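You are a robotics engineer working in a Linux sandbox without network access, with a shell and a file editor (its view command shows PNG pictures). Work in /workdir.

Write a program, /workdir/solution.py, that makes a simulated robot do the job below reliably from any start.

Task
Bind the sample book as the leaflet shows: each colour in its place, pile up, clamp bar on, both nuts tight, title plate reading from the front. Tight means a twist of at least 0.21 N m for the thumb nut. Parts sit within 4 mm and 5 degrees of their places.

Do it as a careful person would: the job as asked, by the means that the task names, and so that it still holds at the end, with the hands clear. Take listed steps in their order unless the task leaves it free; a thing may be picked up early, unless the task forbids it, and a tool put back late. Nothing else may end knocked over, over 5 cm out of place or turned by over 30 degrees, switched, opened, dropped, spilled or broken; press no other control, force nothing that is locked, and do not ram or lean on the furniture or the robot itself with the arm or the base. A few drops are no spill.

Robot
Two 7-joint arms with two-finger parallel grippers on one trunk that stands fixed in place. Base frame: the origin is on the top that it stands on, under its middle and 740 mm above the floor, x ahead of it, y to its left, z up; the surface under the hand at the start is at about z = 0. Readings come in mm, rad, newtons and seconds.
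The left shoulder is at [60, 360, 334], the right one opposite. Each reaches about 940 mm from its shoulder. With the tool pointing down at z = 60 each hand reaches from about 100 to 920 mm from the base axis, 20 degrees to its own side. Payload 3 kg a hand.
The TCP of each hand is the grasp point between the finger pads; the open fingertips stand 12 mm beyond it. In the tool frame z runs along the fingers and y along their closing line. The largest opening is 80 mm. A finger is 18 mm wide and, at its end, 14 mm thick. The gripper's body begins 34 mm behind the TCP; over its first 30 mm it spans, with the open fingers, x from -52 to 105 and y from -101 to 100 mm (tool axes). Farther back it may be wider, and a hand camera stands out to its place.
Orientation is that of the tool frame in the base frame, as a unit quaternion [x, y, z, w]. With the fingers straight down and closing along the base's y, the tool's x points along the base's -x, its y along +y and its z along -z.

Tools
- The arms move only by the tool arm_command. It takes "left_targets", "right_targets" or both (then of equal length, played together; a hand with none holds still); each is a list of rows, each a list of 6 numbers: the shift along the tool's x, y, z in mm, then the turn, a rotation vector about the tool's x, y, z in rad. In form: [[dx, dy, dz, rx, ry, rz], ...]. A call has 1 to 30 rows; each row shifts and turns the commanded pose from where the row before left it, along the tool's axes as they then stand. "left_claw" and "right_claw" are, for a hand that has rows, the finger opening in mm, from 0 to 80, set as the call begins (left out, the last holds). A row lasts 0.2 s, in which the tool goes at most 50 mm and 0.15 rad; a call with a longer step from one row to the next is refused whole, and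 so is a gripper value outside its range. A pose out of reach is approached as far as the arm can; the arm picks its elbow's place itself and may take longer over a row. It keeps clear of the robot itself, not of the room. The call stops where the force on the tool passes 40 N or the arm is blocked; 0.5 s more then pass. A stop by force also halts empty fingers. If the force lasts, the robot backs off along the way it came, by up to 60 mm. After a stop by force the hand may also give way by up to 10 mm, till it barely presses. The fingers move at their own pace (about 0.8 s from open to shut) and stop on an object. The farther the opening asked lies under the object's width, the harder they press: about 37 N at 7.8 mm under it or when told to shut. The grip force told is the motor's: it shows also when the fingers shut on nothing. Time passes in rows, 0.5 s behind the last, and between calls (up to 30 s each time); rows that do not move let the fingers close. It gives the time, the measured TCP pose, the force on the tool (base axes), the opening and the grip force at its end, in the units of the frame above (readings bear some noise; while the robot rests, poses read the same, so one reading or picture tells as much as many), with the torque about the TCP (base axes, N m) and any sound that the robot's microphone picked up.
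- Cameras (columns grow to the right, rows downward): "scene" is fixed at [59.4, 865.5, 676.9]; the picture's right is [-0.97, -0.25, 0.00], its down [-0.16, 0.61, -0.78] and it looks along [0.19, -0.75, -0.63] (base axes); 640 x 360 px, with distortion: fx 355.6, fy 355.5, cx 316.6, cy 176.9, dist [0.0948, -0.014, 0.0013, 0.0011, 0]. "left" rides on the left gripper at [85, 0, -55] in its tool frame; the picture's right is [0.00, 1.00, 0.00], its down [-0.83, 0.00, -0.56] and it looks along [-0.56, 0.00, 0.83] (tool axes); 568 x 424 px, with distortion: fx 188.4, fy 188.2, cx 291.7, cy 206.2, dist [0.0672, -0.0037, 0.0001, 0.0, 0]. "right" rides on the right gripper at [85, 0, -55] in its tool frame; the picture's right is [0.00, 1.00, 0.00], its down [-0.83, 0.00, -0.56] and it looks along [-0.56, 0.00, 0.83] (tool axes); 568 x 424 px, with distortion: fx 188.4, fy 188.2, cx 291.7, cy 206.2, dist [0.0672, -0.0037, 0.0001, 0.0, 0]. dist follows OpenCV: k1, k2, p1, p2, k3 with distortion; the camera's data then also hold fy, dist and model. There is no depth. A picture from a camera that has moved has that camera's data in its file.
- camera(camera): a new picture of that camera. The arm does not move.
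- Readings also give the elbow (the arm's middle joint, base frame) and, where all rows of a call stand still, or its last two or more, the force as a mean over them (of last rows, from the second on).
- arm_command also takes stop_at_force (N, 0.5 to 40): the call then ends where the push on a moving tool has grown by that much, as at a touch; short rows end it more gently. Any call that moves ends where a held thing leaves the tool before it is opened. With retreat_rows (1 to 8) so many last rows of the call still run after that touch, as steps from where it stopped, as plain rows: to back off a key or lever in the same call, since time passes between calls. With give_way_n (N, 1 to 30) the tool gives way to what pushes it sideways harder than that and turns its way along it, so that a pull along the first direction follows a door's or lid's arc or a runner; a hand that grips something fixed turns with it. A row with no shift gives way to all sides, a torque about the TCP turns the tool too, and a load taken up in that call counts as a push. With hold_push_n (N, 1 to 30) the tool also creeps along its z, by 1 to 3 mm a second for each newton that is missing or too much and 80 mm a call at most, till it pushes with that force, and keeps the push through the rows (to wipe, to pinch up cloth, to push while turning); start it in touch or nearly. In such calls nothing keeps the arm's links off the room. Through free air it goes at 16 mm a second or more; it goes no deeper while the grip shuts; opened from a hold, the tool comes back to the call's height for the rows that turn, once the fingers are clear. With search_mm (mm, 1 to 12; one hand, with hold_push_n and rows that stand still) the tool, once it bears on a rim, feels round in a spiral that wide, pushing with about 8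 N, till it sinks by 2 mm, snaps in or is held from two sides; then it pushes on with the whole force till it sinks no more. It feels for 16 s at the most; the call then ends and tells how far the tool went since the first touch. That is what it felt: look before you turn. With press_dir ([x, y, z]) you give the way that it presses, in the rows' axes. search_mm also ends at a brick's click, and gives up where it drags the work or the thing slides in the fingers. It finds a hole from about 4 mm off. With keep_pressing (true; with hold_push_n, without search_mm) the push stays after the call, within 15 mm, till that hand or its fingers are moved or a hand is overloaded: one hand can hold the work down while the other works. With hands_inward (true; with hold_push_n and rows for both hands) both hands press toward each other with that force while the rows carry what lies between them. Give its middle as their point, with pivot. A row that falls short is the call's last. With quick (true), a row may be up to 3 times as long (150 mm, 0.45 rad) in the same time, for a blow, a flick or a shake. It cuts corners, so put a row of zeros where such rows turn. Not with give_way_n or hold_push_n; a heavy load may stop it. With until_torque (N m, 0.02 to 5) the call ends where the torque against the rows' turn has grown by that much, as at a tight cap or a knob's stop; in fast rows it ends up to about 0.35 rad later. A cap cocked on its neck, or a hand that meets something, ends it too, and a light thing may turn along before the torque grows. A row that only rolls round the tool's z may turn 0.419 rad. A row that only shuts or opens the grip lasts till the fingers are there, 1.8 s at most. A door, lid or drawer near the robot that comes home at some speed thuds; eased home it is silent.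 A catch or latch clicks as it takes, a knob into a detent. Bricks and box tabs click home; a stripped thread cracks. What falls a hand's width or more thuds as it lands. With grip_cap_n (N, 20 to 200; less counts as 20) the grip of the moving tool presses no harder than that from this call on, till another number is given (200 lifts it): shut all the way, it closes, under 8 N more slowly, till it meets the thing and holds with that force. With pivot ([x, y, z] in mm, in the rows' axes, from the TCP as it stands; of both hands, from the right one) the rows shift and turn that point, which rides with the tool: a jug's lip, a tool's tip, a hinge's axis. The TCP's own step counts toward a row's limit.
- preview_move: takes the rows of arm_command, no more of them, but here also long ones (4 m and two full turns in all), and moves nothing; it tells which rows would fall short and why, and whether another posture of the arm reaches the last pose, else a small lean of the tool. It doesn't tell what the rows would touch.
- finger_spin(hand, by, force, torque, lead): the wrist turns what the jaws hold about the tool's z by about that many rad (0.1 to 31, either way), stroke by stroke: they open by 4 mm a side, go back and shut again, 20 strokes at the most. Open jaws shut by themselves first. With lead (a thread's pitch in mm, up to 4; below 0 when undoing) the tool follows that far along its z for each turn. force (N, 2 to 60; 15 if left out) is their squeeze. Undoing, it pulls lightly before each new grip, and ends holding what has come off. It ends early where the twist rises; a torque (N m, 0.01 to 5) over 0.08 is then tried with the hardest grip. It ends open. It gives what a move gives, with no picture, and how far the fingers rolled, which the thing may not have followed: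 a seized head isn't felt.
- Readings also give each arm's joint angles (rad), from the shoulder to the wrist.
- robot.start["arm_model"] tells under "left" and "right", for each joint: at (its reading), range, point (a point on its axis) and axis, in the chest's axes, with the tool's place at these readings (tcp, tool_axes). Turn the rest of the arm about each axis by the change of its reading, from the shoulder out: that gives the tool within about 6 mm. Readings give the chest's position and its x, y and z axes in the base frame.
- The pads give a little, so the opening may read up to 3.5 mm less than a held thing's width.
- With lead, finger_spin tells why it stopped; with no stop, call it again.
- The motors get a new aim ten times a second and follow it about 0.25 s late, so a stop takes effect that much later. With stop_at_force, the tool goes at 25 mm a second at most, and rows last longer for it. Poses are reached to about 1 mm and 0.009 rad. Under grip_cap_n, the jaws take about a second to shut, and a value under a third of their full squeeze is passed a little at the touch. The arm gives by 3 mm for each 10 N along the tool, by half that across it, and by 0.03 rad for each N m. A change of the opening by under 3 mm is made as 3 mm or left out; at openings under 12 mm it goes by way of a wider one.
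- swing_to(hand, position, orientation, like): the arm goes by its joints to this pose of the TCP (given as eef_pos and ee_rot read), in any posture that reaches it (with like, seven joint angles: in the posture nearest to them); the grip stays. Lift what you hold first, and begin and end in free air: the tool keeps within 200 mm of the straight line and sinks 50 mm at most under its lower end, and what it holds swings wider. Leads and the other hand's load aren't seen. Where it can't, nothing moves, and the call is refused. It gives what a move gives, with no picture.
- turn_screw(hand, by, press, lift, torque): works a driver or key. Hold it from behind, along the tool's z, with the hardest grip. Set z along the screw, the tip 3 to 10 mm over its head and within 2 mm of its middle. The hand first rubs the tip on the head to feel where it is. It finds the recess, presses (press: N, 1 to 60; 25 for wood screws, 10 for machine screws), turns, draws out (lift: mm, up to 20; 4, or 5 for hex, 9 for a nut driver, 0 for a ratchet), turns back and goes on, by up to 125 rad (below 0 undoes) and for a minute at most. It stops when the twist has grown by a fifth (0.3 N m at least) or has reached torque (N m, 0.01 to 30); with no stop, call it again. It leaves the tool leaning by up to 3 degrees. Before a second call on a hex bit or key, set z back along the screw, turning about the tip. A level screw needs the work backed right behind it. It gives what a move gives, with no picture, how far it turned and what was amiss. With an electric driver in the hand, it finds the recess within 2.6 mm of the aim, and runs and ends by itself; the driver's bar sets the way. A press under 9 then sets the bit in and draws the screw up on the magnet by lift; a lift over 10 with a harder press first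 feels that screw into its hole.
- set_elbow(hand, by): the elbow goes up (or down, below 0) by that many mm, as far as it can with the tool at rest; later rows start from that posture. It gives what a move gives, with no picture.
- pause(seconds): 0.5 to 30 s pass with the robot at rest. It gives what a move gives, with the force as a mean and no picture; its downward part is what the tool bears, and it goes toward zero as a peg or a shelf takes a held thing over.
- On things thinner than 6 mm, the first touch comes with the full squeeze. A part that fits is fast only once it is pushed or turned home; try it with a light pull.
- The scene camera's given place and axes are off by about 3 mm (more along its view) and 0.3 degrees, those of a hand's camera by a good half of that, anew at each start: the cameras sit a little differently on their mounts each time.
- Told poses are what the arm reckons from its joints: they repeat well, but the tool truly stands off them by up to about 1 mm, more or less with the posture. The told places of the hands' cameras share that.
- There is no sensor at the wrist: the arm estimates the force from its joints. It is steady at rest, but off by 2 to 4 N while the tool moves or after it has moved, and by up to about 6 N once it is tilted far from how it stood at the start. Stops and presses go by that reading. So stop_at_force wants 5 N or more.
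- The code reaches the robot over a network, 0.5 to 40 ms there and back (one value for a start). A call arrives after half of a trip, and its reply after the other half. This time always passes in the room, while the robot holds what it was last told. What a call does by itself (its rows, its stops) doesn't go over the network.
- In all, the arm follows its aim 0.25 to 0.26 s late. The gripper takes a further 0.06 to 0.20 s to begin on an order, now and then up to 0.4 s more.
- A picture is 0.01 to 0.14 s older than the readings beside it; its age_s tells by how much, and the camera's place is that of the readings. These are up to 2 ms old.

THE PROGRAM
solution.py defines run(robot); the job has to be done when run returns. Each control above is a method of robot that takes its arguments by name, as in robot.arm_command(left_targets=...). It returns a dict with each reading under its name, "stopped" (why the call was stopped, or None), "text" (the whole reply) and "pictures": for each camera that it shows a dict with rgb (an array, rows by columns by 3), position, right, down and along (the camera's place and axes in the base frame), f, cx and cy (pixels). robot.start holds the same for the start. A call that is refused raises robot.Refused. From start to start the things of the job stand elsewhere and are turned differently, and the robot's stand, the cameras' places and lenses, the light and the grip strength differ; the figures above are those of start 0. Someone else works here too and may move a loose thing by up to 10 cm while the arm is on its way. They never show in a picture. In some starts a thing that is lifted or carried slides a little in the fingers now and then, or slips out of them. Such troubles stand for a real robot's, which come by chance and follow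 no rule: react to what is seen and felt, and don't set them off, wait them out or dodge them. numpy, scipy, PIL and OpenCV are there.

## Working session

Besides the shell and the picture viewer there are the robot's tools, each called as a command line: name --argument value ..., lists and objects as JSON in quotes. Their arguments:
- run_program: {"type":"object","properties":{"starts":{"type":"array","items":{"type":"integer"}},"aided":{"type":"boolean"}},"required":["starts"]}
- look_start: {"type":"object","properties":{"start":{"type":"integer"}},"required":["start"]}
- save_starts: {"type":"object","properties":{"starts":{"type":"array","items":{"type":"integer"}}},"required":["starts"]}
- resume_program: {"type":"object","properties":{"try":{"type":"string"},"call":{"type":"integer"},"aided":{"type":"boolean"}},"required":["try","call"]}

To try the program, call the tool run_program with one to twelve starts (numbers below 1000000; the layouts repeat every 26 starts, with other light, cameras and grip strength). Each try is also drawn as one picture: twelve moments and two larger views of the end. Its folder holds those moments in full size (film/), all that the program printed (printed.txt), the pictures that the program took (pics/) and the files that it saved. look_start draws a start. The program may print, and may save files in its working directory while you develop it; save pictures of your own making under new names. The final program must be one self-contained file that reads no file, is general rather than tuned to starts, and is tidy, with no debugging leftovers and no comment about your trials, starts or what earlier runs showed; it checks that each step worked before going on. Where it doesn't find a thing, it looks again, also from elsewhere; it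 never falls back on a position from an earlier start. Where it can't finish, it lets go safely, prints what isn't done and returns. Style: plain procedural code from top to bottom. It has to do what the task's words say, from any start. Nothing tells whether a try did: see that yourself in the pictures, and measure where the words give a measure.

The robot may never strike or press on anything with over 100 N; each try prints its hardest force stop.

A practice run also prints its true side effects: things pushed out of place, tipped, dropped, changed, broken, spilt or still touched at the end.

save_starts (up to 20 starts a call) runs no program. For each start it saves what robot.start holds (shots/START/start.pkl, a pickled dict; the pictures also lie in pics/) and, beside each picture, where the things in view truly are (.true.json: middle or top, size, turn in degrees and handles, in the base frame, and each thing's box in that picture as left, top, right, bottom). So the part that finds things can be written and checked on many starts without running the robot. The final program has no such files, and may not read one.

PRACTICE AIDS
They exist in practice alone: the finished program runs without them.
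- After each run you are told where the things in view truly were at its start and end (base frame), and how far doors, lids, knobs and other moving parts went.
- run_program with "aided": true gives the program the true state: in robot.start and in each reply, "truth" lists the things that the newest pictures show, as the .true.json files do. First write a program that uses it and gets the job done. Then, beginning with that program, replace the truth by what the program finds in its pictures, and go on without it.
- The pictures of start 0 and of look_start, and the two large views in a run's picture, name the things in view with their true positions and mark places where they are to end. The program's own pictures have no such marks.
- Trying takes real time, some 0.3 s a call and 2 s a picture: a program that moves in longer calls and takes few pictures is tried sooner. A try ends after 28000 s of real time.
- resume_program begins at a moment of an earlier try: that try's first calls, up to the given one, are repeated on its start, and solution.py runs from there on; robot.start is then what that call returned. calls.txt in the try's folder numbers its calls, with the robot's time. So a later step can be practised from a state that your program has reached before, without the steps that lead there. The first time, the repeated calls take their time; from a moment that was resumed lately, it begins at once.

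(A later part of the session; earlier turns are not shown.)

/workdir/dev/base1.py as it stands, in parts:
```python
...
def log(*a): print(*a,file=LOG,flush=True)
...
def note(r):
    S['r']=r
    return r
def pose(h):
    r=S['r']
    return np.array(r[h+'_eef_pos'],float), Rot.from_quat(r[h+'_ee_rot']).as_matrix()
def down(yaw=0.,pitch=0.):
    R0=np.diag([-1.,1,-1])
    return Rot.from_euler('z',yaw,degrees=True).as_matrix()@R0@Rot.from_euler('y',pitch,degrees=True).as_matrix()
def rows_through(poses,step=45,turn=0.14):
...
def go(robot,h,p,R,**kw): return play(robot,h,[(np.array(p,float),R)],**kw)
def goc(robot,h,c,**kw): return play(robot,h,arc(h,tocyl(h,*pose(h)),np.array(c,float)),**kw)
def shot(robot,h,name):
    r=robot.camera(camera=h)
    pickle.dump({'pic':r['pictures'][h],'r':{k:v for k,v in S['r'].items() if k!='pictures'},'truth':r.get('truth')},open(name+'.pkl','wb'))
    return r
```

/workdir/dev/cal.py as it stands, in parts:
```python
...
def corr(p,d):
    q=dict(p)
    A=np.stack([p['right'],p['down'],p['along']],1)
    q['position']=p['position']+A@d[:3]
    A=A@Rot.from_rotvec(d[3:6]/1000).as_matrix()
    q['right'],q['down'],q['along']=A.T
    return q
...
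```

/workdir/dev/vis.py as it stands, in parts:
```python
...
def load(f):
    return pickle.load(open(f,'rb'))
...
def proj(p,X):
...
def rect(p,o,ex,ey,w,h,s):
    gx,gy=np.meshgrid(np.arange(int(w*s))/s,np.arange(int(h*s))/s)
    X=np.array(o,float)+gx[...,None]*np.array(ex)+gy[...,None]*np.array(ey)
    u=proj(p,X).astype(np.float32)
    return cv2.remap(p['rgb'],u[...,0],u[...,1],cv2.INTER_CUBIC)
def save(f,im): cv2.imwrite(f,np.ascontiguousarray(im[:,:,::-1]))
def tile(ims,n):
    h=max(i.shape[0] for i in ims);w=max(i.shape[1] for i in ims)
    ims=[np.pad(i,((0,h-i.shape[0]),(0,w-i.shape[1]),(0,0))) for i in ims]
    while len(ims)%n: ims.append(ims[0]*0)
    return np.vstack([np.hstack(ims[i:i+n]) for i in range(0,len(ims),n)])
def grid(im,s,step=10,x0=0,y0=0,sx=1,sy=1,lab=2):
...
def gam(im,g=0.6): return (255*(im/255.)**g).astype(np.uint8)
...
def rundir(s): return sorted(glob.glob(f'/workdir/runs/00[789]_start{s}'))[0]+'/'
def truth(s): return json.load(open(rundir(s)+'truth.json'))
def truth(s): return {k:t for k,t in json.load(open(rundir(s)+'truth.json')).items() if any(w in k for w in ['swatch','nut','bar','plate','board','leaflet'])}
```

View /workdir/dev/a.png

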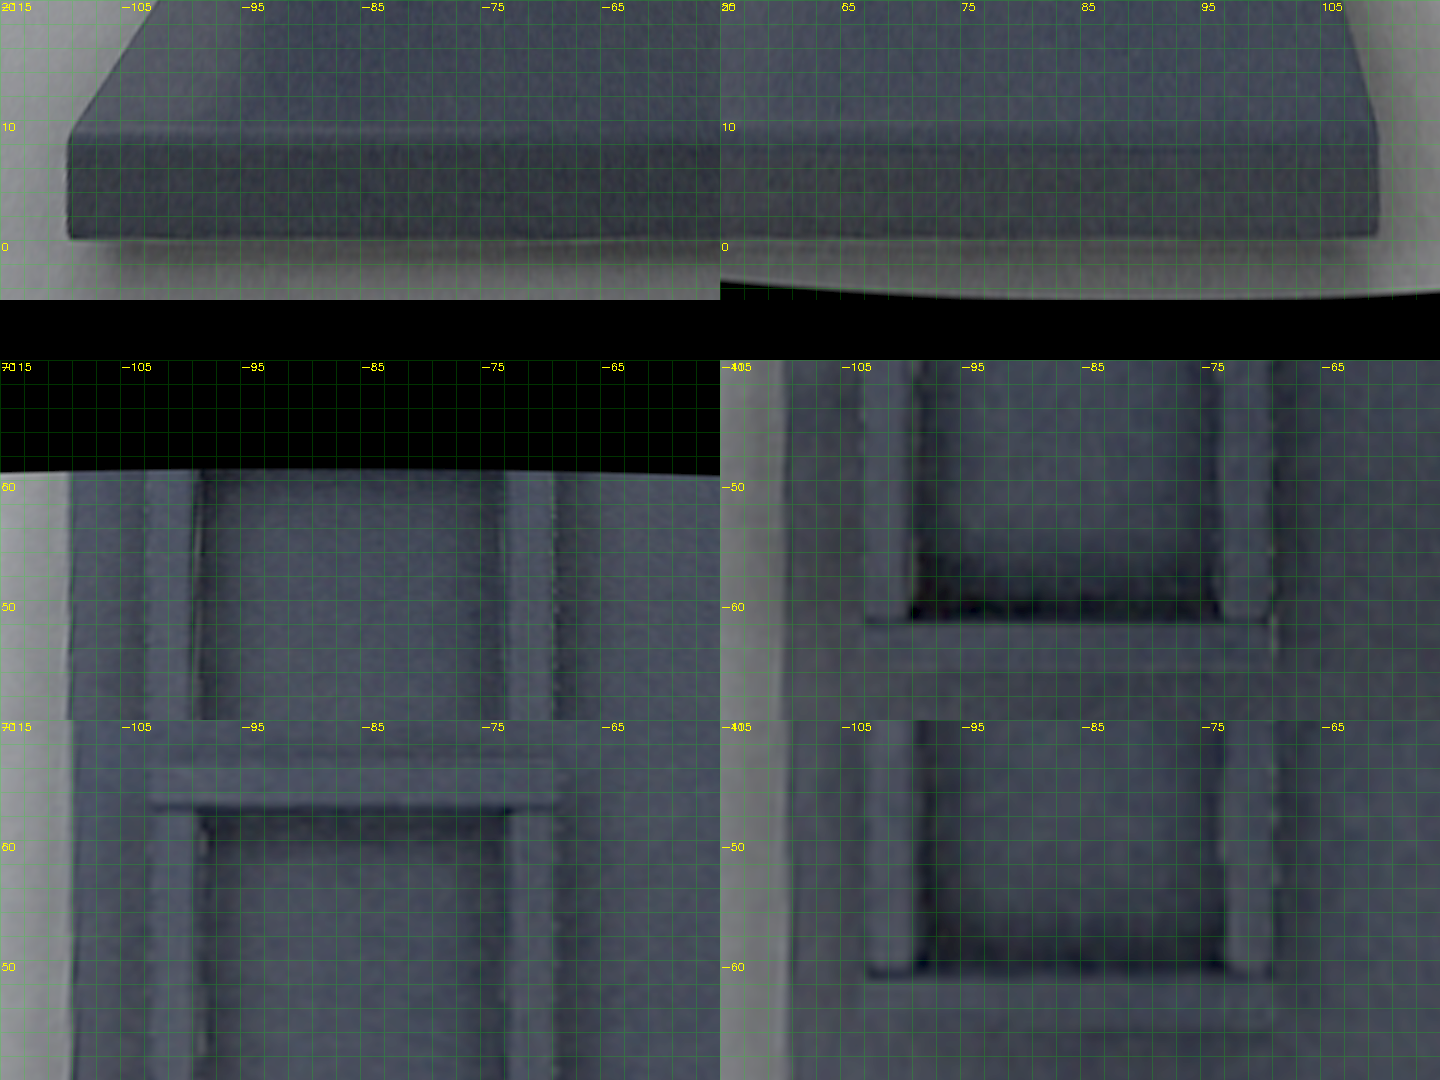

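```bash
cd /workdir/dev && cat > meas2.py <<'E'
from cal import *
D='../runs/010_start32/'
x=np.load('c32.npy')
def P(n): return corr(load(D+n+'.pkl')['pic'],x[:6])
a=np.radians(-19);ex=np.array([np.cos(a),np.sin(a),0]);ey=np.array([-np.sin(a),np.cos(a),0])
c=np.array([450-.9,367-.7,10.3])
ims=[]
for n in ['g7','g8','g9','g10']:
    p=P(n)
    im=rect(p,c+ex*75+ey*35,-ey,-ex,70,45,10)
    ims.append(grid(gam(im),10,2,-35,75,1,-1,5))
p=P('g1')
ims.append(grid(gam(rect(p,c+ex*20+ey*28+[0,0,6],ex,[0,0,-1],70,25,10)),10,2,20,16,1,-1,5))
p=P('g9')
ims.append(grid(gam(rect(p,c-ex*45+ey*35,-ey,-ex,70,35,10)),10,2,-35,-45,1,-1,5))
save('a.png',tile(ims,2))
E
python3 meas2.py
```

```text
(no output)
```

View /workdir/dev/a.png

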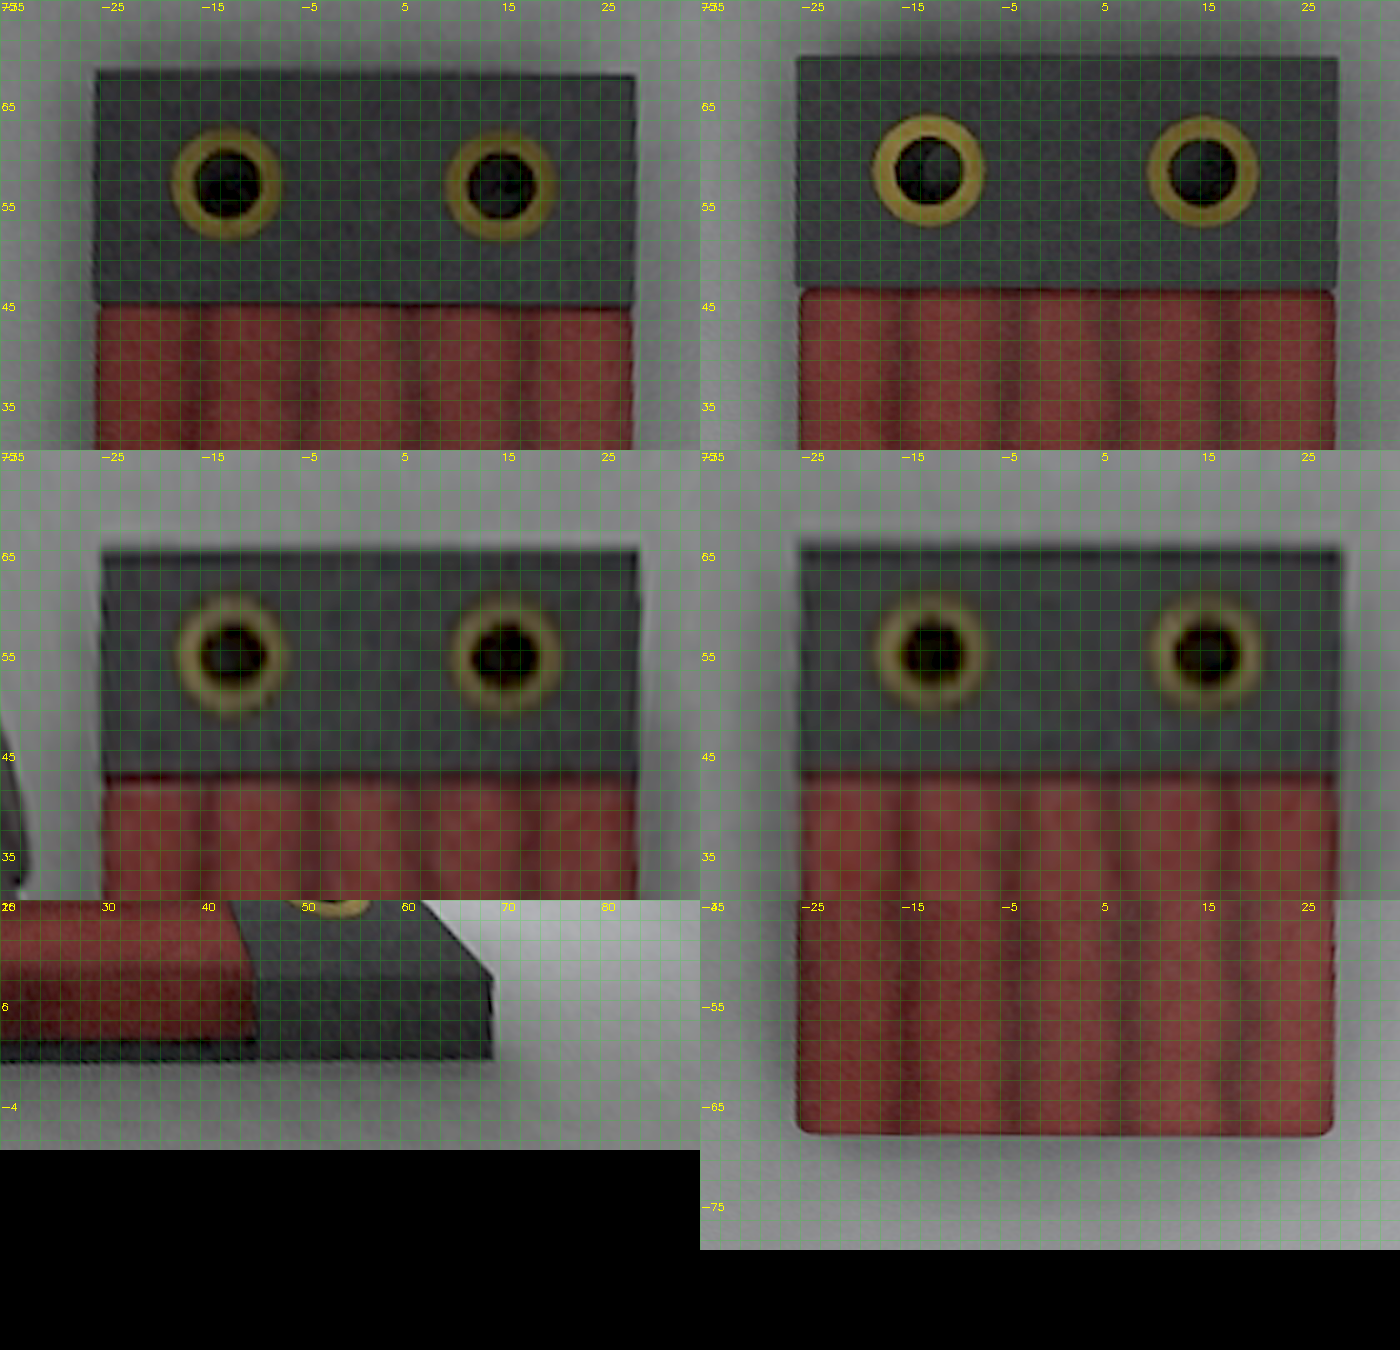

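```bash
cd /workdir/dev
python3 -c "
from vis import *
import pickle
for s in range(26,52):
  T=truth(s);out=[]
  for k,t in T.items():
    if 'leaf' in k or 'board' in k: continue
    x,y=t['centre'][:2];rl=np.hypot(x-60,y-360);rr=np.hypot(x-60,y+360)
    if min(rl,rr)<290:
      far=np.array([60,-360.]) if rl<rr else np.array([60,360.])
      d=np.array([x,y])-far;cl=abs(d[0]*far[1]-d[1]*far[0])/np.hypot(*d)
      out.append('%s(%d,%d,%d) r%d/%d c%d'%(k.split()[0][:3] if 'swatch' in k else k.split()[1][:3].upper(),x,y,t['yaw'],min(rl,rr),max(rl,rr),cl))
  print(s-26,T['sample board']['centre'][1],'; '.join(out))
st=pickle.load(open('../shots/0/start.pkl','rb'))
print(st['arm_model']['left'])
"
```

```text
0 -15.0 blu(340,-309,-175) r284/725 c194; gre(148,-101,-80) r273/469 c126; yel(221,-203,-34) r224/585 c156; NUT(304,232,94) r275/640 c192; NUT(225,-293,59) r178/673 c146
1 85.0 pur(179,238,-6) r170/609 c129; bla(137,121,17) r251/487 c116; yel(150,-157,118) r222/524 c120; NUT(311,374,156) r251/775 c173; NUT(307,-309,15) r252/713 c180
2 185.0 pur(201,450,85) r167/822 c120; bla(113,161,-65) r205/523 c96; PLA(319,-273,172) r273/683 c191; NUT(198,551,-95) r235/921 c113
3 -15.0 bei(202,-447,-116) r166/819 c121; pur(152,192,-115) r191/559 c118; yel(250,-211,93) r241/601 c170; BAR(270,419,-140) r218/806 c151; NUT(243,307,144) r190/691 c153; NUT(286,-304,116) r232/701 c172
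4 -15.0 gre(47,-184,69) r176/544 c51; bla(163,164,28) r221/534 c128; NUT(233,281,97) r190/663 c151; NUT(280,-270,-21) r237/667 c175; bei(259,-493,-79) r239/875 c140
5 35.0 gre(214,-120,-93) r285/504 c167; pur(257,375,-166) r197/760 c151; bla(132,184,-158) r190/548 c106; PLA(262,-374,179) r202/761 c153; NUT(337,281,83) r288/698 c197; NUT(213,-283,-163) r171/660 c141
6 85.0 gre(86,-183,-86) r178/543 c77; pur(135,234,-176) r146/598 c104; NUT(337,415,148) r282/823 c177
7 -15.0 gre(186,-223,123) r186/596 c134; pur(92,160,25) r202/520 c81; yel(171,-99,-179) r283/472 c142; BAR(335,427,0) r283/833 c175; NUT(307,-440,-108) r259/837 c163
8 185.0 gre(165,-132,6) r251/503 c133; pur(242,496,12) r227/875 c133; bla(79,231,-153) r130/591 c71; NUT(278,-247,164) r245/644 c178
9 85.0 gre(179,-224,60) r180/596 c130; pur(198,341,-23) r139/714 c128; bla(293,477,117) r260/868 c154; NUT(276,305,-172) r222/699 c168; PLA(304,-346,-68) r244/746 c174
10 -15.0 gre(276,-497,-64) r255/883 c146; pur(265,237,-87) r239/631 c173; bla(197,142,74) r257/520 c152; BAR(227,486,-151) r209/862 c128; PLA(246,-383,5) r187/765 c145; NUT(302,311,-5) r246/713 c178; NUT(148,-207,112) r176/573 c114
11 35.0 pur(109,175,-138) r191/537 c92; yel(125,-116,-79) r252/480 c108; PLA(218,-439,-124) r176/814 c128; NUT(342,-305,138) r287/722 c195; gre(193,-265,156) r163/638 c133
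12 -65.0 gre(208,-304,49) r158/680 c136; yel(224,-494,44) r211/869 c126
13 -115.0 gre(251,-314,-48) r196/700 c155; pur(86,161,-116) r200/521 c77; yel(306,-506,12) r286/900 c156; BAR(315,335,49) r256/740 c180; NUT(272,-429,163) r222/816 c151
14 -115.0 blu(332,-370,-85) r272/779 c181; gre(92,-149,48) r213/510 c82; yel(188,-280,-64) r150/652 c129; NUT(248,165,-87) r270/557 c177; NUT(212,-423,81) r164/797 c127
15 85.0 bro(331,282,-83) r282/696 c195; gre(200,-246,-89) r180/621 c139; bla(127,145,125) r225/509 c106; PLA(246,-379,-73) r186/762 c146; NUT(265,410,51) r211/796 c150
16 85.0 gre(150,95,38) r279/463 c128; pur(196,481,93) r182/851 c116; bla(265,246,66) r234/639 c172; yel(194,-272,13) r160/646 c133; PLA(338,-353,-73) r278/765 c186; NUT(262,380,-148) r202/767 c152
17 85.0 ora(225,443,82) r184/819 c131; gre(107,-177,-20) r188/539 c91; bla(223,274,-154) r184/654 c147
18 185.0 gre(123,-161,127) r208/524 c102; pur(157,486,177) r159/851 c100; bla(145,190,147) r190/556 c114; PLA(270,-330,-28) r212/721 c162
19 -115.0 gre(241,-379,-91) r181/760 c143; pur(157,-125,-26) r254/494 c129; BAR(335,391,-178) r276/799 c180; PLA(224,-539,32) r242/913 c123; NUT(277,275,-100) r233/671 c173; NUT(247,-454,66) r209/835 c139
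20 -15.0 gre(142,-193,120) r186/559 c112; pur(90,222,-168) r141/582 c78; bla(209,235,20) r194/613 c145; NUT(291,383,-175) r232/778 c164
21 185.0 gre(220,-171,-163) r247/554 c161; pur(230,385,-163) r171/764 c138; NUT(224,523,87) r231/898 c124
22 85.0 bei(343,-359,-109) r283/772 c187; gre(210,-242,62) r190/620 c145; bla(151,176,-79) r205/543 c119; NUT(248,335,-169) r189/719 c151
23 85.0 gre(213,-297,117) r165/674 c140; pur(159,449,10) r133/815 c103; bla(89,138,-160) r223/498 c80; NUT(284,402,-124) r227/794 c159
24 85.0 pur(193,329,-103) r136/701 c127; bla(303,247,-5) r267/653 c189; BAR(242,539,-20) r255/917 c130; PLA(254,-373,-32) r194/758 c150; NUT(303,415,148) r249/812 c164; gre(105,-218,-170) r148/579 c87
25 185.0 pur(148,479,16) r148/843 c97; bla(194,353,-78) r134/725 c125; yel(103,94,137) r269/456 c93; PLA(290,-208,-58) r275/612 c190
{'at': [0.42621, 0.5133, 0.03962, 1.44025, -0.02269, 1.18752, 0.47089], 'range': [[-2.86234, 2.86234], [-1.72788, 1.72788], [-2.86234, 2.86234], [0.10472, 3.03687], [-2.86234, 2.86234], [-0.57596, 3.12414], [-3.64774, 2.07694]], 'point': [[60.0, 360.0, 0.0], [60.0, 360.0, 0.0], [201.3, 295.8, 275.3], [265.3, 263.2, 234.8], [611.5, 90.0, 168.0], [611.5, 90.0, 168.0], [690.1, 50.3, 61.1]], 'axis': [[0.0, 0.0, -1.0], [0.4134, 0.9106, 0.0], [-0.4472, 0.203, -0.8711], [0.4445, 0.8956, -0.0195], [-0.8278, 0.419, 0.3732], [0.4521, 0.892, 0.0015], [-0.0015, -0.0009, 1.0]], 'slides': [False, False, False, False, False, False, False], 'tcp': [690.3, 50.4, -38.9], 'tool_axes': [[-1.0, -0.0018, -0.0015], [-0.0018, 1.0, 0.0009], [0.0015, 0.0009, -1.0]]}
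```

```bash
cd /workdir && python3 -c "
import sys;sys.path.insert(0,'dev')
from vis import *
for k,t in truth(27).items(): print(k,t['centre'],t['yaw'])
" && cp dev/base1.py solution.py && cat >> solution.py <<'E'

def thing(robot,h,name):
    r=robot.camera(camera=h)
    for t in r['truth']:
        if t['name']==name: return t
def rel(robot,h,d,step=45,**kw):
    p,R=pose(h)
    return go(robot,h,p+np.array(d,float),R,step=step,**kw)
def still(robot,h,n=1,**kw):
    return note(robot.arm_command(**{h+'_targets':[[0]*6]*n},**kw))
CMD={}
def goto(robot,h,p,R,step=45,**kw):
    p=np.array(p,float)
    rows=rows_through([CMD.get(h) or pose(h),(p,R)],step)
    for i in range(0,len(rows),30):
        r=note(robot.arm_command(**{h+'_targets':rows[i:i+30]},**kw))
        if r['stopped']: break
    CMD[h]=None if r['stopped'] else (p,R)
    p1,R1=pose(h)
    log('goto',h,np.round(p,1),'err',np.round(p1-p,1),np.round(Rot.from_matrix(R1@R.T).as_rotvec(),3),'stop',r['stopped'],'F',r[h+'_wrist_force'],'T',r[h+'_ft_torque'],'gap',r[h+'_finger_gap'],r[h+'_grip_force'],'clk',r['clock'])
    return r
def run(robot):
    note(robot.start)
    h='left'
    for k,s in (('left',1),('right',-1)):
        p,R=pose(k);go(robot,k,[p[0],p[1],380],R);goc(robot,k,[400,50*s,360,0,0])
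    goc(robot,h,[400,0,200,0,0])
    t=thing(robot,h,'brown swatch');log(t)
    goto(robot,h,[*t['centre'][:2],100],down(t['yaw']+90))
    t=thing(robot,h,'brown swatch');log(t)
    R=down(t['yaw']+90)
    goto(robot,h,[*t['centre'][:2],60],R)
    t=thing(robot,h,'brown swatch');log(t)
    R=down(t['yaw']+90)
    goto(robot,h,[*t['centre'][:2],60],R)
    goto(robot,h,[*t['centre'][:2],14.5],R,step=10)
    still(robot,h,1,left_claw=0)
    shot(robot,h,'a')
    goto(robot,h,[*t['centre'][:2],105],R,step=20)
    x,y=430-68,85-43
    goto(robot,h,[x-25,y,100],down(0),step=30)
    shot(robot,h,'b')
    goto(robot,h,[x,y,100],down(0),step=10)
    shot(robot,h,'c');log(thing(robot,h,'brown swatch'))
    for z in [94,90,86,80,76,72,60,45,30,23]:
        r=goto(robot,h,[x,y,z],down(0),step=1.5,stop_at_force=6)
        shot(robot,h,'d%d'%z);log(thing(robot,h,'brown swatch'))
        if r['stopped']: break
    log(r['text'])
E
```

```text
grey swatch [436.0, -66.0, 5.0] -88.0
brown swatch [395.0, 247.0, 5.0] -85.0
red swatch [423.0, 333.0, 5.0] -94.0
blue swatch [391.0, -210.0, 5.0] -86.0
beige swatch [557.0, -241.0, 5.0] 16.0
orange swatch [591.0, 460.0, 5.0] -47.0
green swatch [274.0, -78.0, 5.0] -112.0
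purple swatch [179.0, 238.0, 5.0] -6.0
black swatch [137.0, 121.0, 5.0] 17.0
yellow swatch [150.0, -157.0, 5.0] 118.0
clamp bar [384.0, 560.0, 5.0] -89.0
title plate [398.0, -356.0, 7.0] -50.0
thumb nutTrue [311.0, 374.0, 8.0] 156.0
thumb nutFalse [307.0, -309.0, 8.0] 15.0
leaflet [629.0, 85.0, 133.0] -90.0
sample board [340.0, 85.0, 39.0] -90.0
```

run_program --starts '[1]' --aided true

```text
start 1: the program ran to its end; ended at 38 s after 50 calls; force stops 0; side effects: wj swatch brown is still touched; picture: runs/011_start1/film.png
truly, at the start (base frame, mm): grey swatch middle [436.0, -66.0, 5.0], turned -88.0 degrees; brown swatch middle [395.0, 247.0, 5.0], turned -85.0 degrees; red swatch middle [423.0, 333.0, 5.0], turned -94.0 degrees; blue swatch middle [391.0, -211.0, 5.0], turned -86.0 degrees; beige swatch middle [557.0, -241.0, 5.0], turned 16.0 degrees; orange swatch middle [591.0, 460.0, 5.0], turned -47.0 degrees; green swatch middle [274.0, -78.0, 5.0], turned -112.0 degrees; purple swatch middle [179.0, 238.0, 5.0], turned -6.0 degrees; black swatch middle [137.0, 121.0, 5.0], turned 17.0 degrees; yellow swatch middle [150.0, -157.0, 5.0], turned 118.0 degrees; clamp bar middle [385.0, 560.0, 5.0], turned -89.0 degrees; title plate middle [398.0, -356.0, 7.0], turned -50.0 degrees; thumb nut middle [311.0, 373.0, 8.0], turned 156.0 degrees; thumb nut middle [307.0, -309.0, 8.0], turned 15.0 degrees; leaflet middle [629.0, 85.0, 133.0], turned -90.0 degrees; sample board middle [340.0, 85.0, 39.0], turned -90.0 degrees
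truly, at the end (base frame, mm): grey swatch middle [436.0, -66.0, 5.0], turned -88.0 degrees; brown swatch middle [361.0, 43.0, 16.0], turned -90.0 degrees; red swatch middle [423.0, 333.0, 5.0], turned -94.0 degrees; blue swatch middle [391.0, -211.0, 5.0], turned -86.0 degrees; beige swatch middle [557.0, -241.0, 5.0], turned 16.0 degrees; green swatch middle [274.0, -78.0, 5.0], turned -112.0 degrees; purple swatch middle [179.0, 238.0, 5.0], turned -6.0 degrees; black swatch middle [137.0, 121.0, 5.0], turned 17.0 degrees; yellow swatch middle [150.0, -157.0, 5.0], turned 118.0 degrees; title plate middle [398.0, -356.0, 7.0], turned -50.0 degrees; thumb nut middle [311.0, 373.0, 8.0], turned 156.0 degrees; thumb nut middle [307.0, -309.0, 8.0], turned 15.0 degrees; sample board middle [340.0, 85.0, 39.0], turned -90.0 degrees; leaflet middle [629.0, 85.0, 133.0], turned -90.0 degrees
```

```bash
cd /workdir/dev && tail -n +8 ../runs/011_start1/log.txt | cut -c1-260 && python3 -c "
from vis import *
ims=[gam(load('../runs/011_start1/%s.pkl'%i)['pic']['rgb']) for i in ['a','b','c','d90','d60','d23']]
save('a.png',tile(ims,3))
"
```

```text
{'name': 'brown swatch', 'centre': [395.0, 247.0, 5.0], 'size': [56.0, 160.0, 9.0], 'yaw': -85.0, 'tilt': 0, 'foot_top_z': [0.0, 9.0]}
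goto left [395. 247.  60.] err [0.2 1.4 0.3] [ 0.     0.    -0.001] stop None F [0.4, 0.7, 1.0] T [-0.15, -0.01, -0.01] gap 80.0 0.0 clk 13.4
{'name': 'brown swatch', 'centre': [395.0, 247.0, 5.0], 'size': [56.0, 160.0, 9.0], 'yaw': -85.0, 'tilt': 0, 'foot_top_z': [0.0, 9.0]}
goto left [395. 247.  60.] err [0.4 1.4 0.1] [ 0.    -0.002 -0.001] stop None F [0.5, 1.0, 0.8] T [-0.19, -0.02, -0.02] gap 80.0 0.0 clk 14.2
goto left [395.  247.   14.5] err [ 0.9  1.4 -0.2] [ 0.    -0.002 -0.003] stop None F [-0.2, -0.3, 0.9] T [0.02, 0.06, -0.02] gap 80.0 0.0 clk 15.7
goto left [395. 247. 105.] err [ 0.3  1.2 -0.1] [ 0.    -0.002 -0.003] stop None F [0.3, -0.5, -0.6] T [0.01, 0.05, -0.06] gap 55.0 45.1 clk 18.8
goto left [337.  42. 100.] err [-0.4  1.1 -0.6] [ 0.008 -0.006  0.   ] stop None F [0.1, 0.4, 0.1] T [-0.06, 0.08, -0.11] gap 55.0 44.8 clk 20.9
goto left [362.  42. 100.] err [ 0.   1.1 -1.6] [ 0.006 -0.006  0.   ] stop None F [-0.2, 0.5, 0.5] T [-0.04, 0.14, -0.04] gap 55.0 44.4 clk 22.1
{'name': 'brown swatch', 'centre': [361.0, 43.0, 89.0], 'size': [56.0, 160.0, 9.0], 'yaw': -90.0, 'tilt': 0, 'foot_top_z': [84.0, 94.0]}
goto left [362.  42.  94.] err [-0.2  0.9 -1.2] [ 0.006 -0.006  0.   ] stop None F [0.5, 0.5, 2.2] T [0.0, 0.14, -0.04] gap 55.0 44.8 clk 23.4
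{'name': 'brown swatch', 'centre': [360.0, 43.0, 83.0], 'size': [56.0, 160.0, 9.0], 'yaw': -90.0, 'tilt': 0, 'foot_top_z': [78.0, 88.0]}
goto left [362.  42.  90.] err [-0.1  0.8 -0.9] [ 0.006 -0.006  0.   ] stop None F [0.0, -0.2, 2.7] T [0.01, 0.13, -0.11] gap 55.0 45.1 clk 24.6
{'name': 'brown swatch', 'centre': [361.0, 43.0, 79.0], 'size': [56.0, 160.0, 9.0], 'yaw': -90.0, 'tilt': 0, 'foot_top_z': [74.0, 84.0]}
goto left [362.  42.  86.] err [-0.2  0.6 -0.9] [ 0.006 -0.006  0.002] stop None F [0.1, 0.5, 1.9] T [0.03, 0.09, -0.06] gap 55.0 44.5 clk 25.7
{'name': 'brown swatch', 'centre': [361.0, 43.0, 75.0], 'size': [56.0, 160.0, 9.0], 'yaw': -90.0, 'tilt': 0, 'foot_top_z': [70.0, 80.0]}
goto left [362.  42.  80.] err [-0.2  0.5 -0.4] [ 0.006 -0.006  0.   ] stop None F [1.3, 0.5, 0.8] T [-0.01, 0.27, -0.04] gap 55.0 44.7 clk 27.1
{'name': 'brown swatch', 'centre': [361.0, 43.0, 70.0], 'size': [56.0, 160.0, 9.0], 'yaw': -90.0, 'tilt': 0, 'foot_top_z': [65.0, 75.0]}
goto left [362.  42.  76.] err [-0.1  0.7 -0.8] [ 0.006 -0.006  0.   ] stop None F [0.6, -0.4, 1.5] T [0.05, 0.21, -0.06] gap 55.0 45.1 clk 28.2
{'name': 'brown swatch', 'centre': [361.0, 43.0, 65.0], 'size': [56.0, 160.0, 9.0], 'yaw': -90.0, 'tilt': 0, 'foot_top_z': [60.0, 70.0]}
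goto left [362.  42.  72.] err [0.  0.4 0. ] [ 0.006 -0.006  0.   ] stop None F [0.3, -0.4, 1.9] T [-0.01, 0.15, -0.06] gap 55.0 44.7 clk 29.4
{'name': 'brown swatch', 'centre': [361.0, 42.0, 62.0], 'size': [56.0, 160.0, 9.0], 'yaw': -90.0, 'tilt': 0, 'foot_top_z': [57.0, 67.0]}
goto left [362.  42.  60.] err [ 0.2  0.7 -0.2] [ 0.006 -0.006  0.   ] stop None F [0.7, 0.3, 0.2] T [-0.12, 0.17, 0.0] gap 55.0 45.3 clk 31.5
{'name': 'brown swatch', 'centre': [361.0, 43.0, 50.0], 'size': [56.0, 160.0, 9.0], 'yaw': -90.0, 'tilt': 0, 'foot_top_z': [45.0, 55.0]}
goto left [362.  42.  45.] err [ 0.1  0.9 -0.6] [ 0.006 -0.006  0.   ] stop None F [-0.1, 1.0, 0.8] T [-0.15, 0.07, -0.06] gap 55.0 45.0 clk 34.1
{'name': 'brown swatch', 'centre': [361.0, 43.0, 34.0], 'size': [56.0, 160.0, 9.0], 'yaw': -90.0, 'tilt': 0, 'foot_top_z': [29.0, 39.0]}
goto left [362.  42.  30.] err [0.1 0.9 0.1] [ 0.006 -0.006  0.   ] stop None F [0.6, 0.8, 1.7] T [-0.22, 0.06, -0.05] gap 55.0 45.3 clk 36.6
{'name': 'brown swatch', 'centre': [361.0, 43.0, 20.0], 'size': [56.0, 160.0, 9.0], 'yaw': -90.0, 'tilt': 0, 'foot_top_z': [15.0, 25.0]}
goto left [362.  42.  23.] err [-0.1  0.9  2.4] [ 0.006 -0.002  0.   ] stop stopped in row 5 (left hand): the force on the tool changed by as much as was asked; the commanded pose now lies on the row's line, as far along as the tool got F [1.5, -0.4, 2.6] T [-
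{'name': 'brown swatch', 'centre': [361.0, 43.0, 16.0], 'size': [56.0, 160.0, 9.0], 'yaw': -90.0, 'tilt': 0, 'foot_top_z': [11.0, 20.0]}
clock: 38.2
left_eef_pos: [361.9, 42.9, 25.4]
left_ee_rot: [0.0, 1.0, 0.003, 0.001]
left_wrist_force: [1.5, -0.4, 2.6]
left_ft_torque: [-0.03, 0.28, -0.03]
left_finger_gap: 55.0
left_grip_force: 45.0
left_joint angles: [0.557, 0.405, 0.182, 2.546, -0.374, 0.211, 1.091]
left_elbow: [221.0, 241.9, 592.2]
right_eef_pos: [316.8, -666.2, 360.8]
right_ee_rot: [0.422, 0.907, -0.003, -0.001]
right_wrist_force: [-0.6, 0.4, -0.4]
right_ft_torque: [-0.04, -0.09, 0.0]
right_finger_gap: 80.0
right_grip_force: 0.1
right_joint angles: [-0.449, -0.515, -0.377, 2.471, -0.202, 1.161, 0.173]
right_elbow: [-33.0, -348.9, 647.0]
left joints allow a turn about the tool's z of: [5.236, -2.094]
chest position: [0.0, -0.1, 334.0]
chest axes: [[1.0, 0.0, 0.0], [0.0, 1.0, 0.0], [0.0, 0.0, 1.0]]
stopped in row 5 (left hand): the force on the tool changed by as much as was asked; the commanded pose now lies on the row's line, as far along as the tool got
```

View /workdir/dev/a.png

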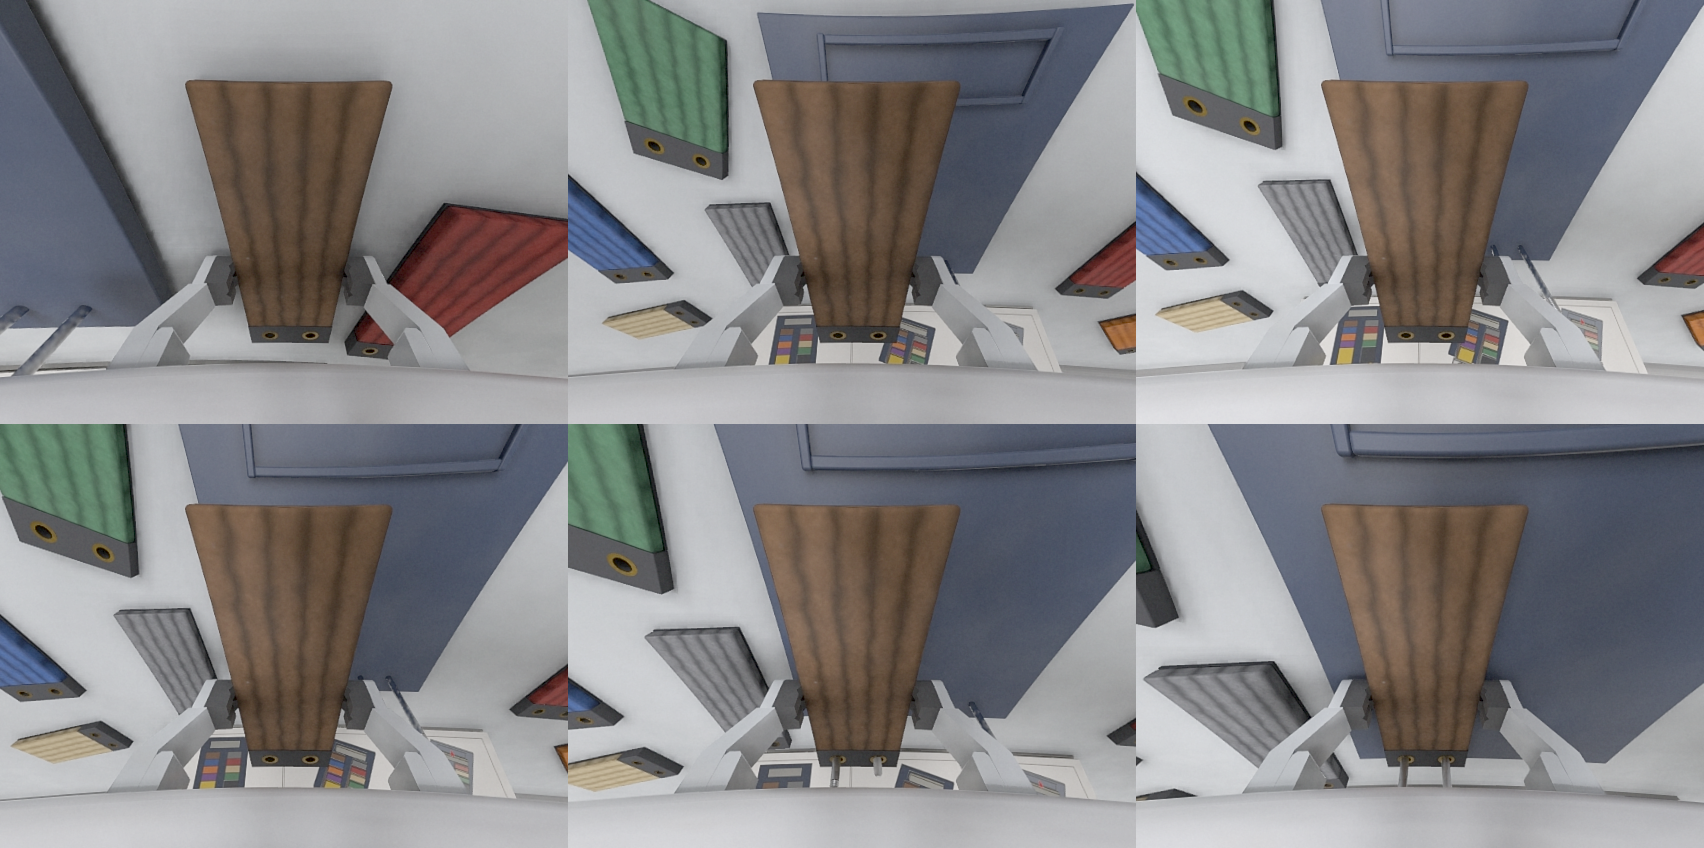

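```bash
cd /workdir && sed -n 18,26p runs/011_start1/calls.txt | cut -c1-150 && python3 - <<'E'
s=open('solution.py').read()
i=s.index('def run(robot)')
open('dev/base2.py','w').write(s[:i])
s=s[:i]+'''def run(robot):
    note(robot.start);h='left'
    still(robot,h)
    x,y=363,41
    for dx,dy in [(0,0),(1,0),(-1,0),(0,1),(0,-1),(2,0),(-2,0),(0,2),(0,-2),(3,0),(-3,0),(0,3),(0,-3),(4,0),(-4,0)]:
        log('--',dx,dy)
        goto(robot,h,[x+dx,y+dy,98],down(0),step=5)
        t=thing(robot,h,'brown swatch');log(t['centre'],t['tilt'])
        r=goto(robot,h,[x+dx,y+dy,65],down(0),step=2,stop_at_force=6)
        t=thing(robot,h,'brown swatch');log(t['centre'],t['tilt'],pose(h)[0])
        goto(robot,h,[x+dx,y+dy,98],down(0),step=5)
'''
open('solution.py','w').write(s)
E
```

```text
18 22.1 s arm_command
19 22.1 s camera
20 22.1 s camera
21 23.4 s arm_command
22 23.4 s camera
23 23.4 s camera
24 24.6 s arm_command
25 24.6 s camera
26 24.6 s camera
```

resume_program --try "011_start1" --call 18 --aided true

```text
start 1: the program ran to its end; ended at 85 s after 76 calls; force stops 0; side effects: wj swatch brown is still touched; picture: runs/012_start1/film.png
truly, at the start (base frame, mm): grey swatch middle [436.0, -66.0, 5.0], turned -88.0 degrees; brown swatch middle [395.0, 247.0, 5.0], turned -85.0 degrees; red swatch middle [423.0, 333.0, 5.0], turned -94.0 degrees; blue swatch middle [391.0, -211.0, 5.0], turned -86.0 degrees; beige swatch middle [557.0, -241.0, 5.0], turned 16.0 degrees; orange swatch middle [591.0, 460.0, 5.0], turned -47.0 degrees; green swatch middle [274.0, -78.0, 5.0], turned -112.0 degrees; purple swatch middle [179.0, 238.0, 5.0], turned -6.0 degrees; black swatch middle [137.0, 121.0, 5.0], turned 17.0 degrees;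 yellow swatch middle [150.0, -157.0, 5.0], turned 118.0 degrees; clamp bar middle [385.0, 560.0, 5.0], turned -89.0 degrees; title plate middle [398.0, -356.0, 7.0], turned -50.0 degrees; thumb nut middle [311.0, 373.0, 8.0], turned 156.0 degrees; thumb nut middle [307.0, -309.0, 8.0], turned 15.0 degrees; leaflet middle [629.0, 85.0, 133.0], turned -90.0 degrees; sample board middle [340.0, 85.0, 39.0], turned -90.0 degrees
truly, at the end (base frame, mm): grey swatch middle [436.0, -66.0, 5.0], turned -88.0 degrees; brown swatch middle [357.0, 41.0, 89.0], turned -90.0 degrees; red swatch middle [423.0, 333.0, 5.0], turned -94.0 degrees; blue swatch middle [391.0, -211.0, 5.0], turned -86.0 degrees; beige swatch middle [557.0, -241.0, 5.0], turned 16.0 degrees; orange swatch middle [591.0, 460.0, 5.0], turned -47.0 degrees; green swatch middle [274.0, -78.0, 5.0], turned -112.0 degrees; purple swatch middle [179.0, 238.0, 5.0], turned -6.0 degrees; black swatch middle [137.0, 121.0, 5.0], turned 17.0 degrees; yellow swatch middle [150.0, -157.0, 5.0], turned 118.0 degrees; clamp bar middle [385.0, 560.0, 5.0], turned -89.0 degrees; title plate middle [398.0, -356.0, 7.0], turned -50.0 degrees; thumb nut middle [311.0, 373.0, 8.0], turned 156.0 degrees; thumb nut middle [307.0, -309.0, 8.0], turned 15.0 degrees; sample board middle [341.0, 86.0, 39.0], turned -89.0 degrees; leaflet middle [629.0, 85.0, 133.0], turned -90.0 degrees
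```

```bash
cd /workdir && d=$(ls -d runs/012*) && grep -v '98\.\] err' $d/log.txt | sed -e 's/stopped in row \([0-9]*\).*got/STOP\1/' | cut -c1-170
```

```text
-- 0 0
[362.0, 41.0, 88.0] 0
goto left [363.  41.  65.] err [ 0.3 -0.7 27.9] [0.002 0.    0.   ] stop STOP4 F [-0.5, -0.1, 1.7] T [0.03, 0.16, -0.13] gap 55.0 45.0 clk 24.9
[362.0, 40.0, 83.0] 0 [363.3  40.3  92.9]
-- 1 0
[362.0, 42.0, 88.0] 1
goto left [364.  41.  65.] err [ 0.2  0.3 28.2] [-0.004  0.008  0.   ] stop STOP5 F [0.3, -0.9, 1.7] T [0.1, 0.07, -0.08] gap 55.0 44.9 clk 28.0
[363.0, 41.0, 83.0] 0 [364.2  41.3  93.2]
-- -1 0
[360.0, 41.0, 88.0] 0
goto left [362.  41.  65.] err [0.  0.2 0.5] [0.002 0.    0.   ] stop None F [0.2, 0.2, 1.3] T [-0.13, 0.05, -0.01] gap 55.0 44.8 clk 33.4
[361.0, 41.0, 56.0] 0 [362.   41.2  65.5]
-- 0 1
[361.0, 43.0, 89.0] 0
goto left [363.  42.  65.] err [-0.3  0.7  1. ] [0.002 0.    0.   ] stop None F [0.0, 0.0, 0.2] T [0.02, 0.14, 0.03] gap 55.0 45.1 clk 39.9
[361.0, 43.0, 56.0] 0 [362.7  42.7  66. ]
-- 0 -1
[361.0, 40.0, 90.0] 0
goto left [363.  40.  65.] err [-0.1  1.1 26.4] [ 0.002 -0.002  0.002] stop STOP7 F [-1.0, 2.1, 0.8] T [-0.14, -0.06, 0.16] gap 55.0 44.7 clk 44.4
[362.0, 41.0, 81.0] 0 [362.9  41.1  91.4]
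-- 2 0
[364.0, 41.0, 88.0] 0
goto left [365.  41.  65.] err [ 0.3 -0.3 27.4] [-0.006 -0.006 -0.006] stop STOP6 F [0.0, 0.9, 1.9] T [-0.24, -0.13, 0.04] gap 55.0 44.6 clk 47.8
[364.0, 40.0, 83.0] 1 [365.3  40.7  92.4]
-- -2 0
[359.0, 41.0, 88.0] 0
goto left [361.  41.  65.] err [ 0.1 -0.4 27. ] [0.006 0.006 0.006] stop STOP5 F [-0.2, 1.0, -0.5] T [-0.04, 0.05, 0.05] gap 55.0 44.8 clk 50.9
[360.0, 41.0, 82.0] 0 [361.1  40.6  92. ]
-- 0 2
[361.0, 43.0, 89.0] 0
goto left [363.  43.  65.] err [-0.3 -0.1  1.2] [-0.002  0.004 -0.004] stop None F [1.4, 2.2, 1.4] T [-0.28, 0.24, -0.11] gap 55.0 44.6 clk 56.5
[361.0, 43.0, 57.0] 0 [362.7  42.9  66.2]
-- 0 -2
[361.0, 39.0, 90.0] 0
goto left [363.  39.  65.] err [-0.6 -0.2 27.4] [-0.002 -0.002 -0.006] stop STOP7 F [0.5, -0.2, 0.8] T [-0.11, 0.13, -0.14] gap 55.0 45.1 clk 60.9
[361.0, 39.0, 83.0] 0 [362.4  38.8  92.4]
-- 3 0
[365.0, 42.0, 88.0] 0
goto left [366.  41.  65.] err [ 0.3  0.7 27.6] [-0.002 -0.004  0.004] stop STOP5 F [0.1, 1.1, 0.6] T [-0.22, 0.13, -0.07] gap 55.0 44.9 clk 64.1
[365.0, 42.0, 83.0] 0 [366.3  41.7  92.6]
-- -3 0
[359.0, 40.0, 88.0] 0
goto left [360.  41.  65.] err [ 0.5 -0.4 27.3] [ 0.    -0.004 -0.004] stop STOP6 F [0.0, 1.1, 0.4] T [-0.16, -0.07, -0.03] gap 55.0 44.8 clk 67.6
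[359.0, 41.0, 82.0] 0 [360.5  40.6  92.3]
-- 0 3
[361.0, 43.0, 88.0] 0
goto left [363.  44.  65.] err [-0.7  0.1  1.1] [0.002 0.006 0.   ] stop None F [-0.1, -1.0, 1.3] T [-0.08, 0.05, -0.14] gap 55.0 44.5 clk 73.1
[361.0, 44.0, 56.0] 0 [362.3  44.1  66.1]
-- 0 -3
[361.0, 38.0, 89.0] 0
goto left [363.  38.  65.] err [ 0.4 -0.3 27.8] [0.004 0.004 0.004] stop STOP6 F [0.8, 0.5, 1.6] T [-0.19, 0.08, -0.13] gap 55.0 44.9 clk 77.7
[362.0, 38.0, 83.0] 0 [363.4  37.7  92.8]
-- 4 0
[364.0, 41.0, 88.0] 0
goto left [367.  41.  65.] err [-0.5  0.3 27.5] [-0.004  0.002 -0.004] stop STOP6 F [0.5, -0.1, 1.7] T [-0.09, -0.04, -0.04] gap 55.0 45.2 clk 81.0
[365.0, 41.0, 83.0] 0 [366.5  41.3  92.5]
-- -4 0
[357.0, 41.0, 87.0] 0
goto left [359.  41.  65.] err [-0.4  0.2 27.4] [-0.002  0.002 -0.004] stop STOP4 F [0.4, 2.2, 1.6] T [-0.28, 0.01, -0.02] gap 55.0 44.8 clk 84.2
[357.0, 41.0, 83.0] 0 [358.6  41.2  92.4]
```

```bash
cd /workdir/dev
cat > look1.py <<'E'
from vis import *
ims=[]
for s in range(26,52,2):
    T=truth(s);row=[]
    for k in ['clamp bar','title plate']:
        t=T[k];c=np.array([*t['centre'][:2],t['size'][2]]);best=None
        for h in ['left','right']:
            for i in range(5):
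                p=load(rundir(s)+f's_{h}{i}.pkl')['pic'];u=proj(p,c)
                if 40<u[0]<528 and 40<u[1]<240:
                    d=np.linalg.norm(p['position']-c)
                    if best is None or d<best[0]: best=(d,p)
        a=np.radians(t['yaw']);ex=np.array([np.cos(a),np.sin(a),0]);ey=np.array([-np.sin(a),np.cos(a),0])
        im=rect(best[1],c-ex*105+ey*28,ex,-ey,210,56,1.6) if best else np.zeros((89,336,3),np.uint8)
        ims.append(im)
save('a.png',tile(ims,4))
E
python3 look1.py
```

```text
(no output)
```

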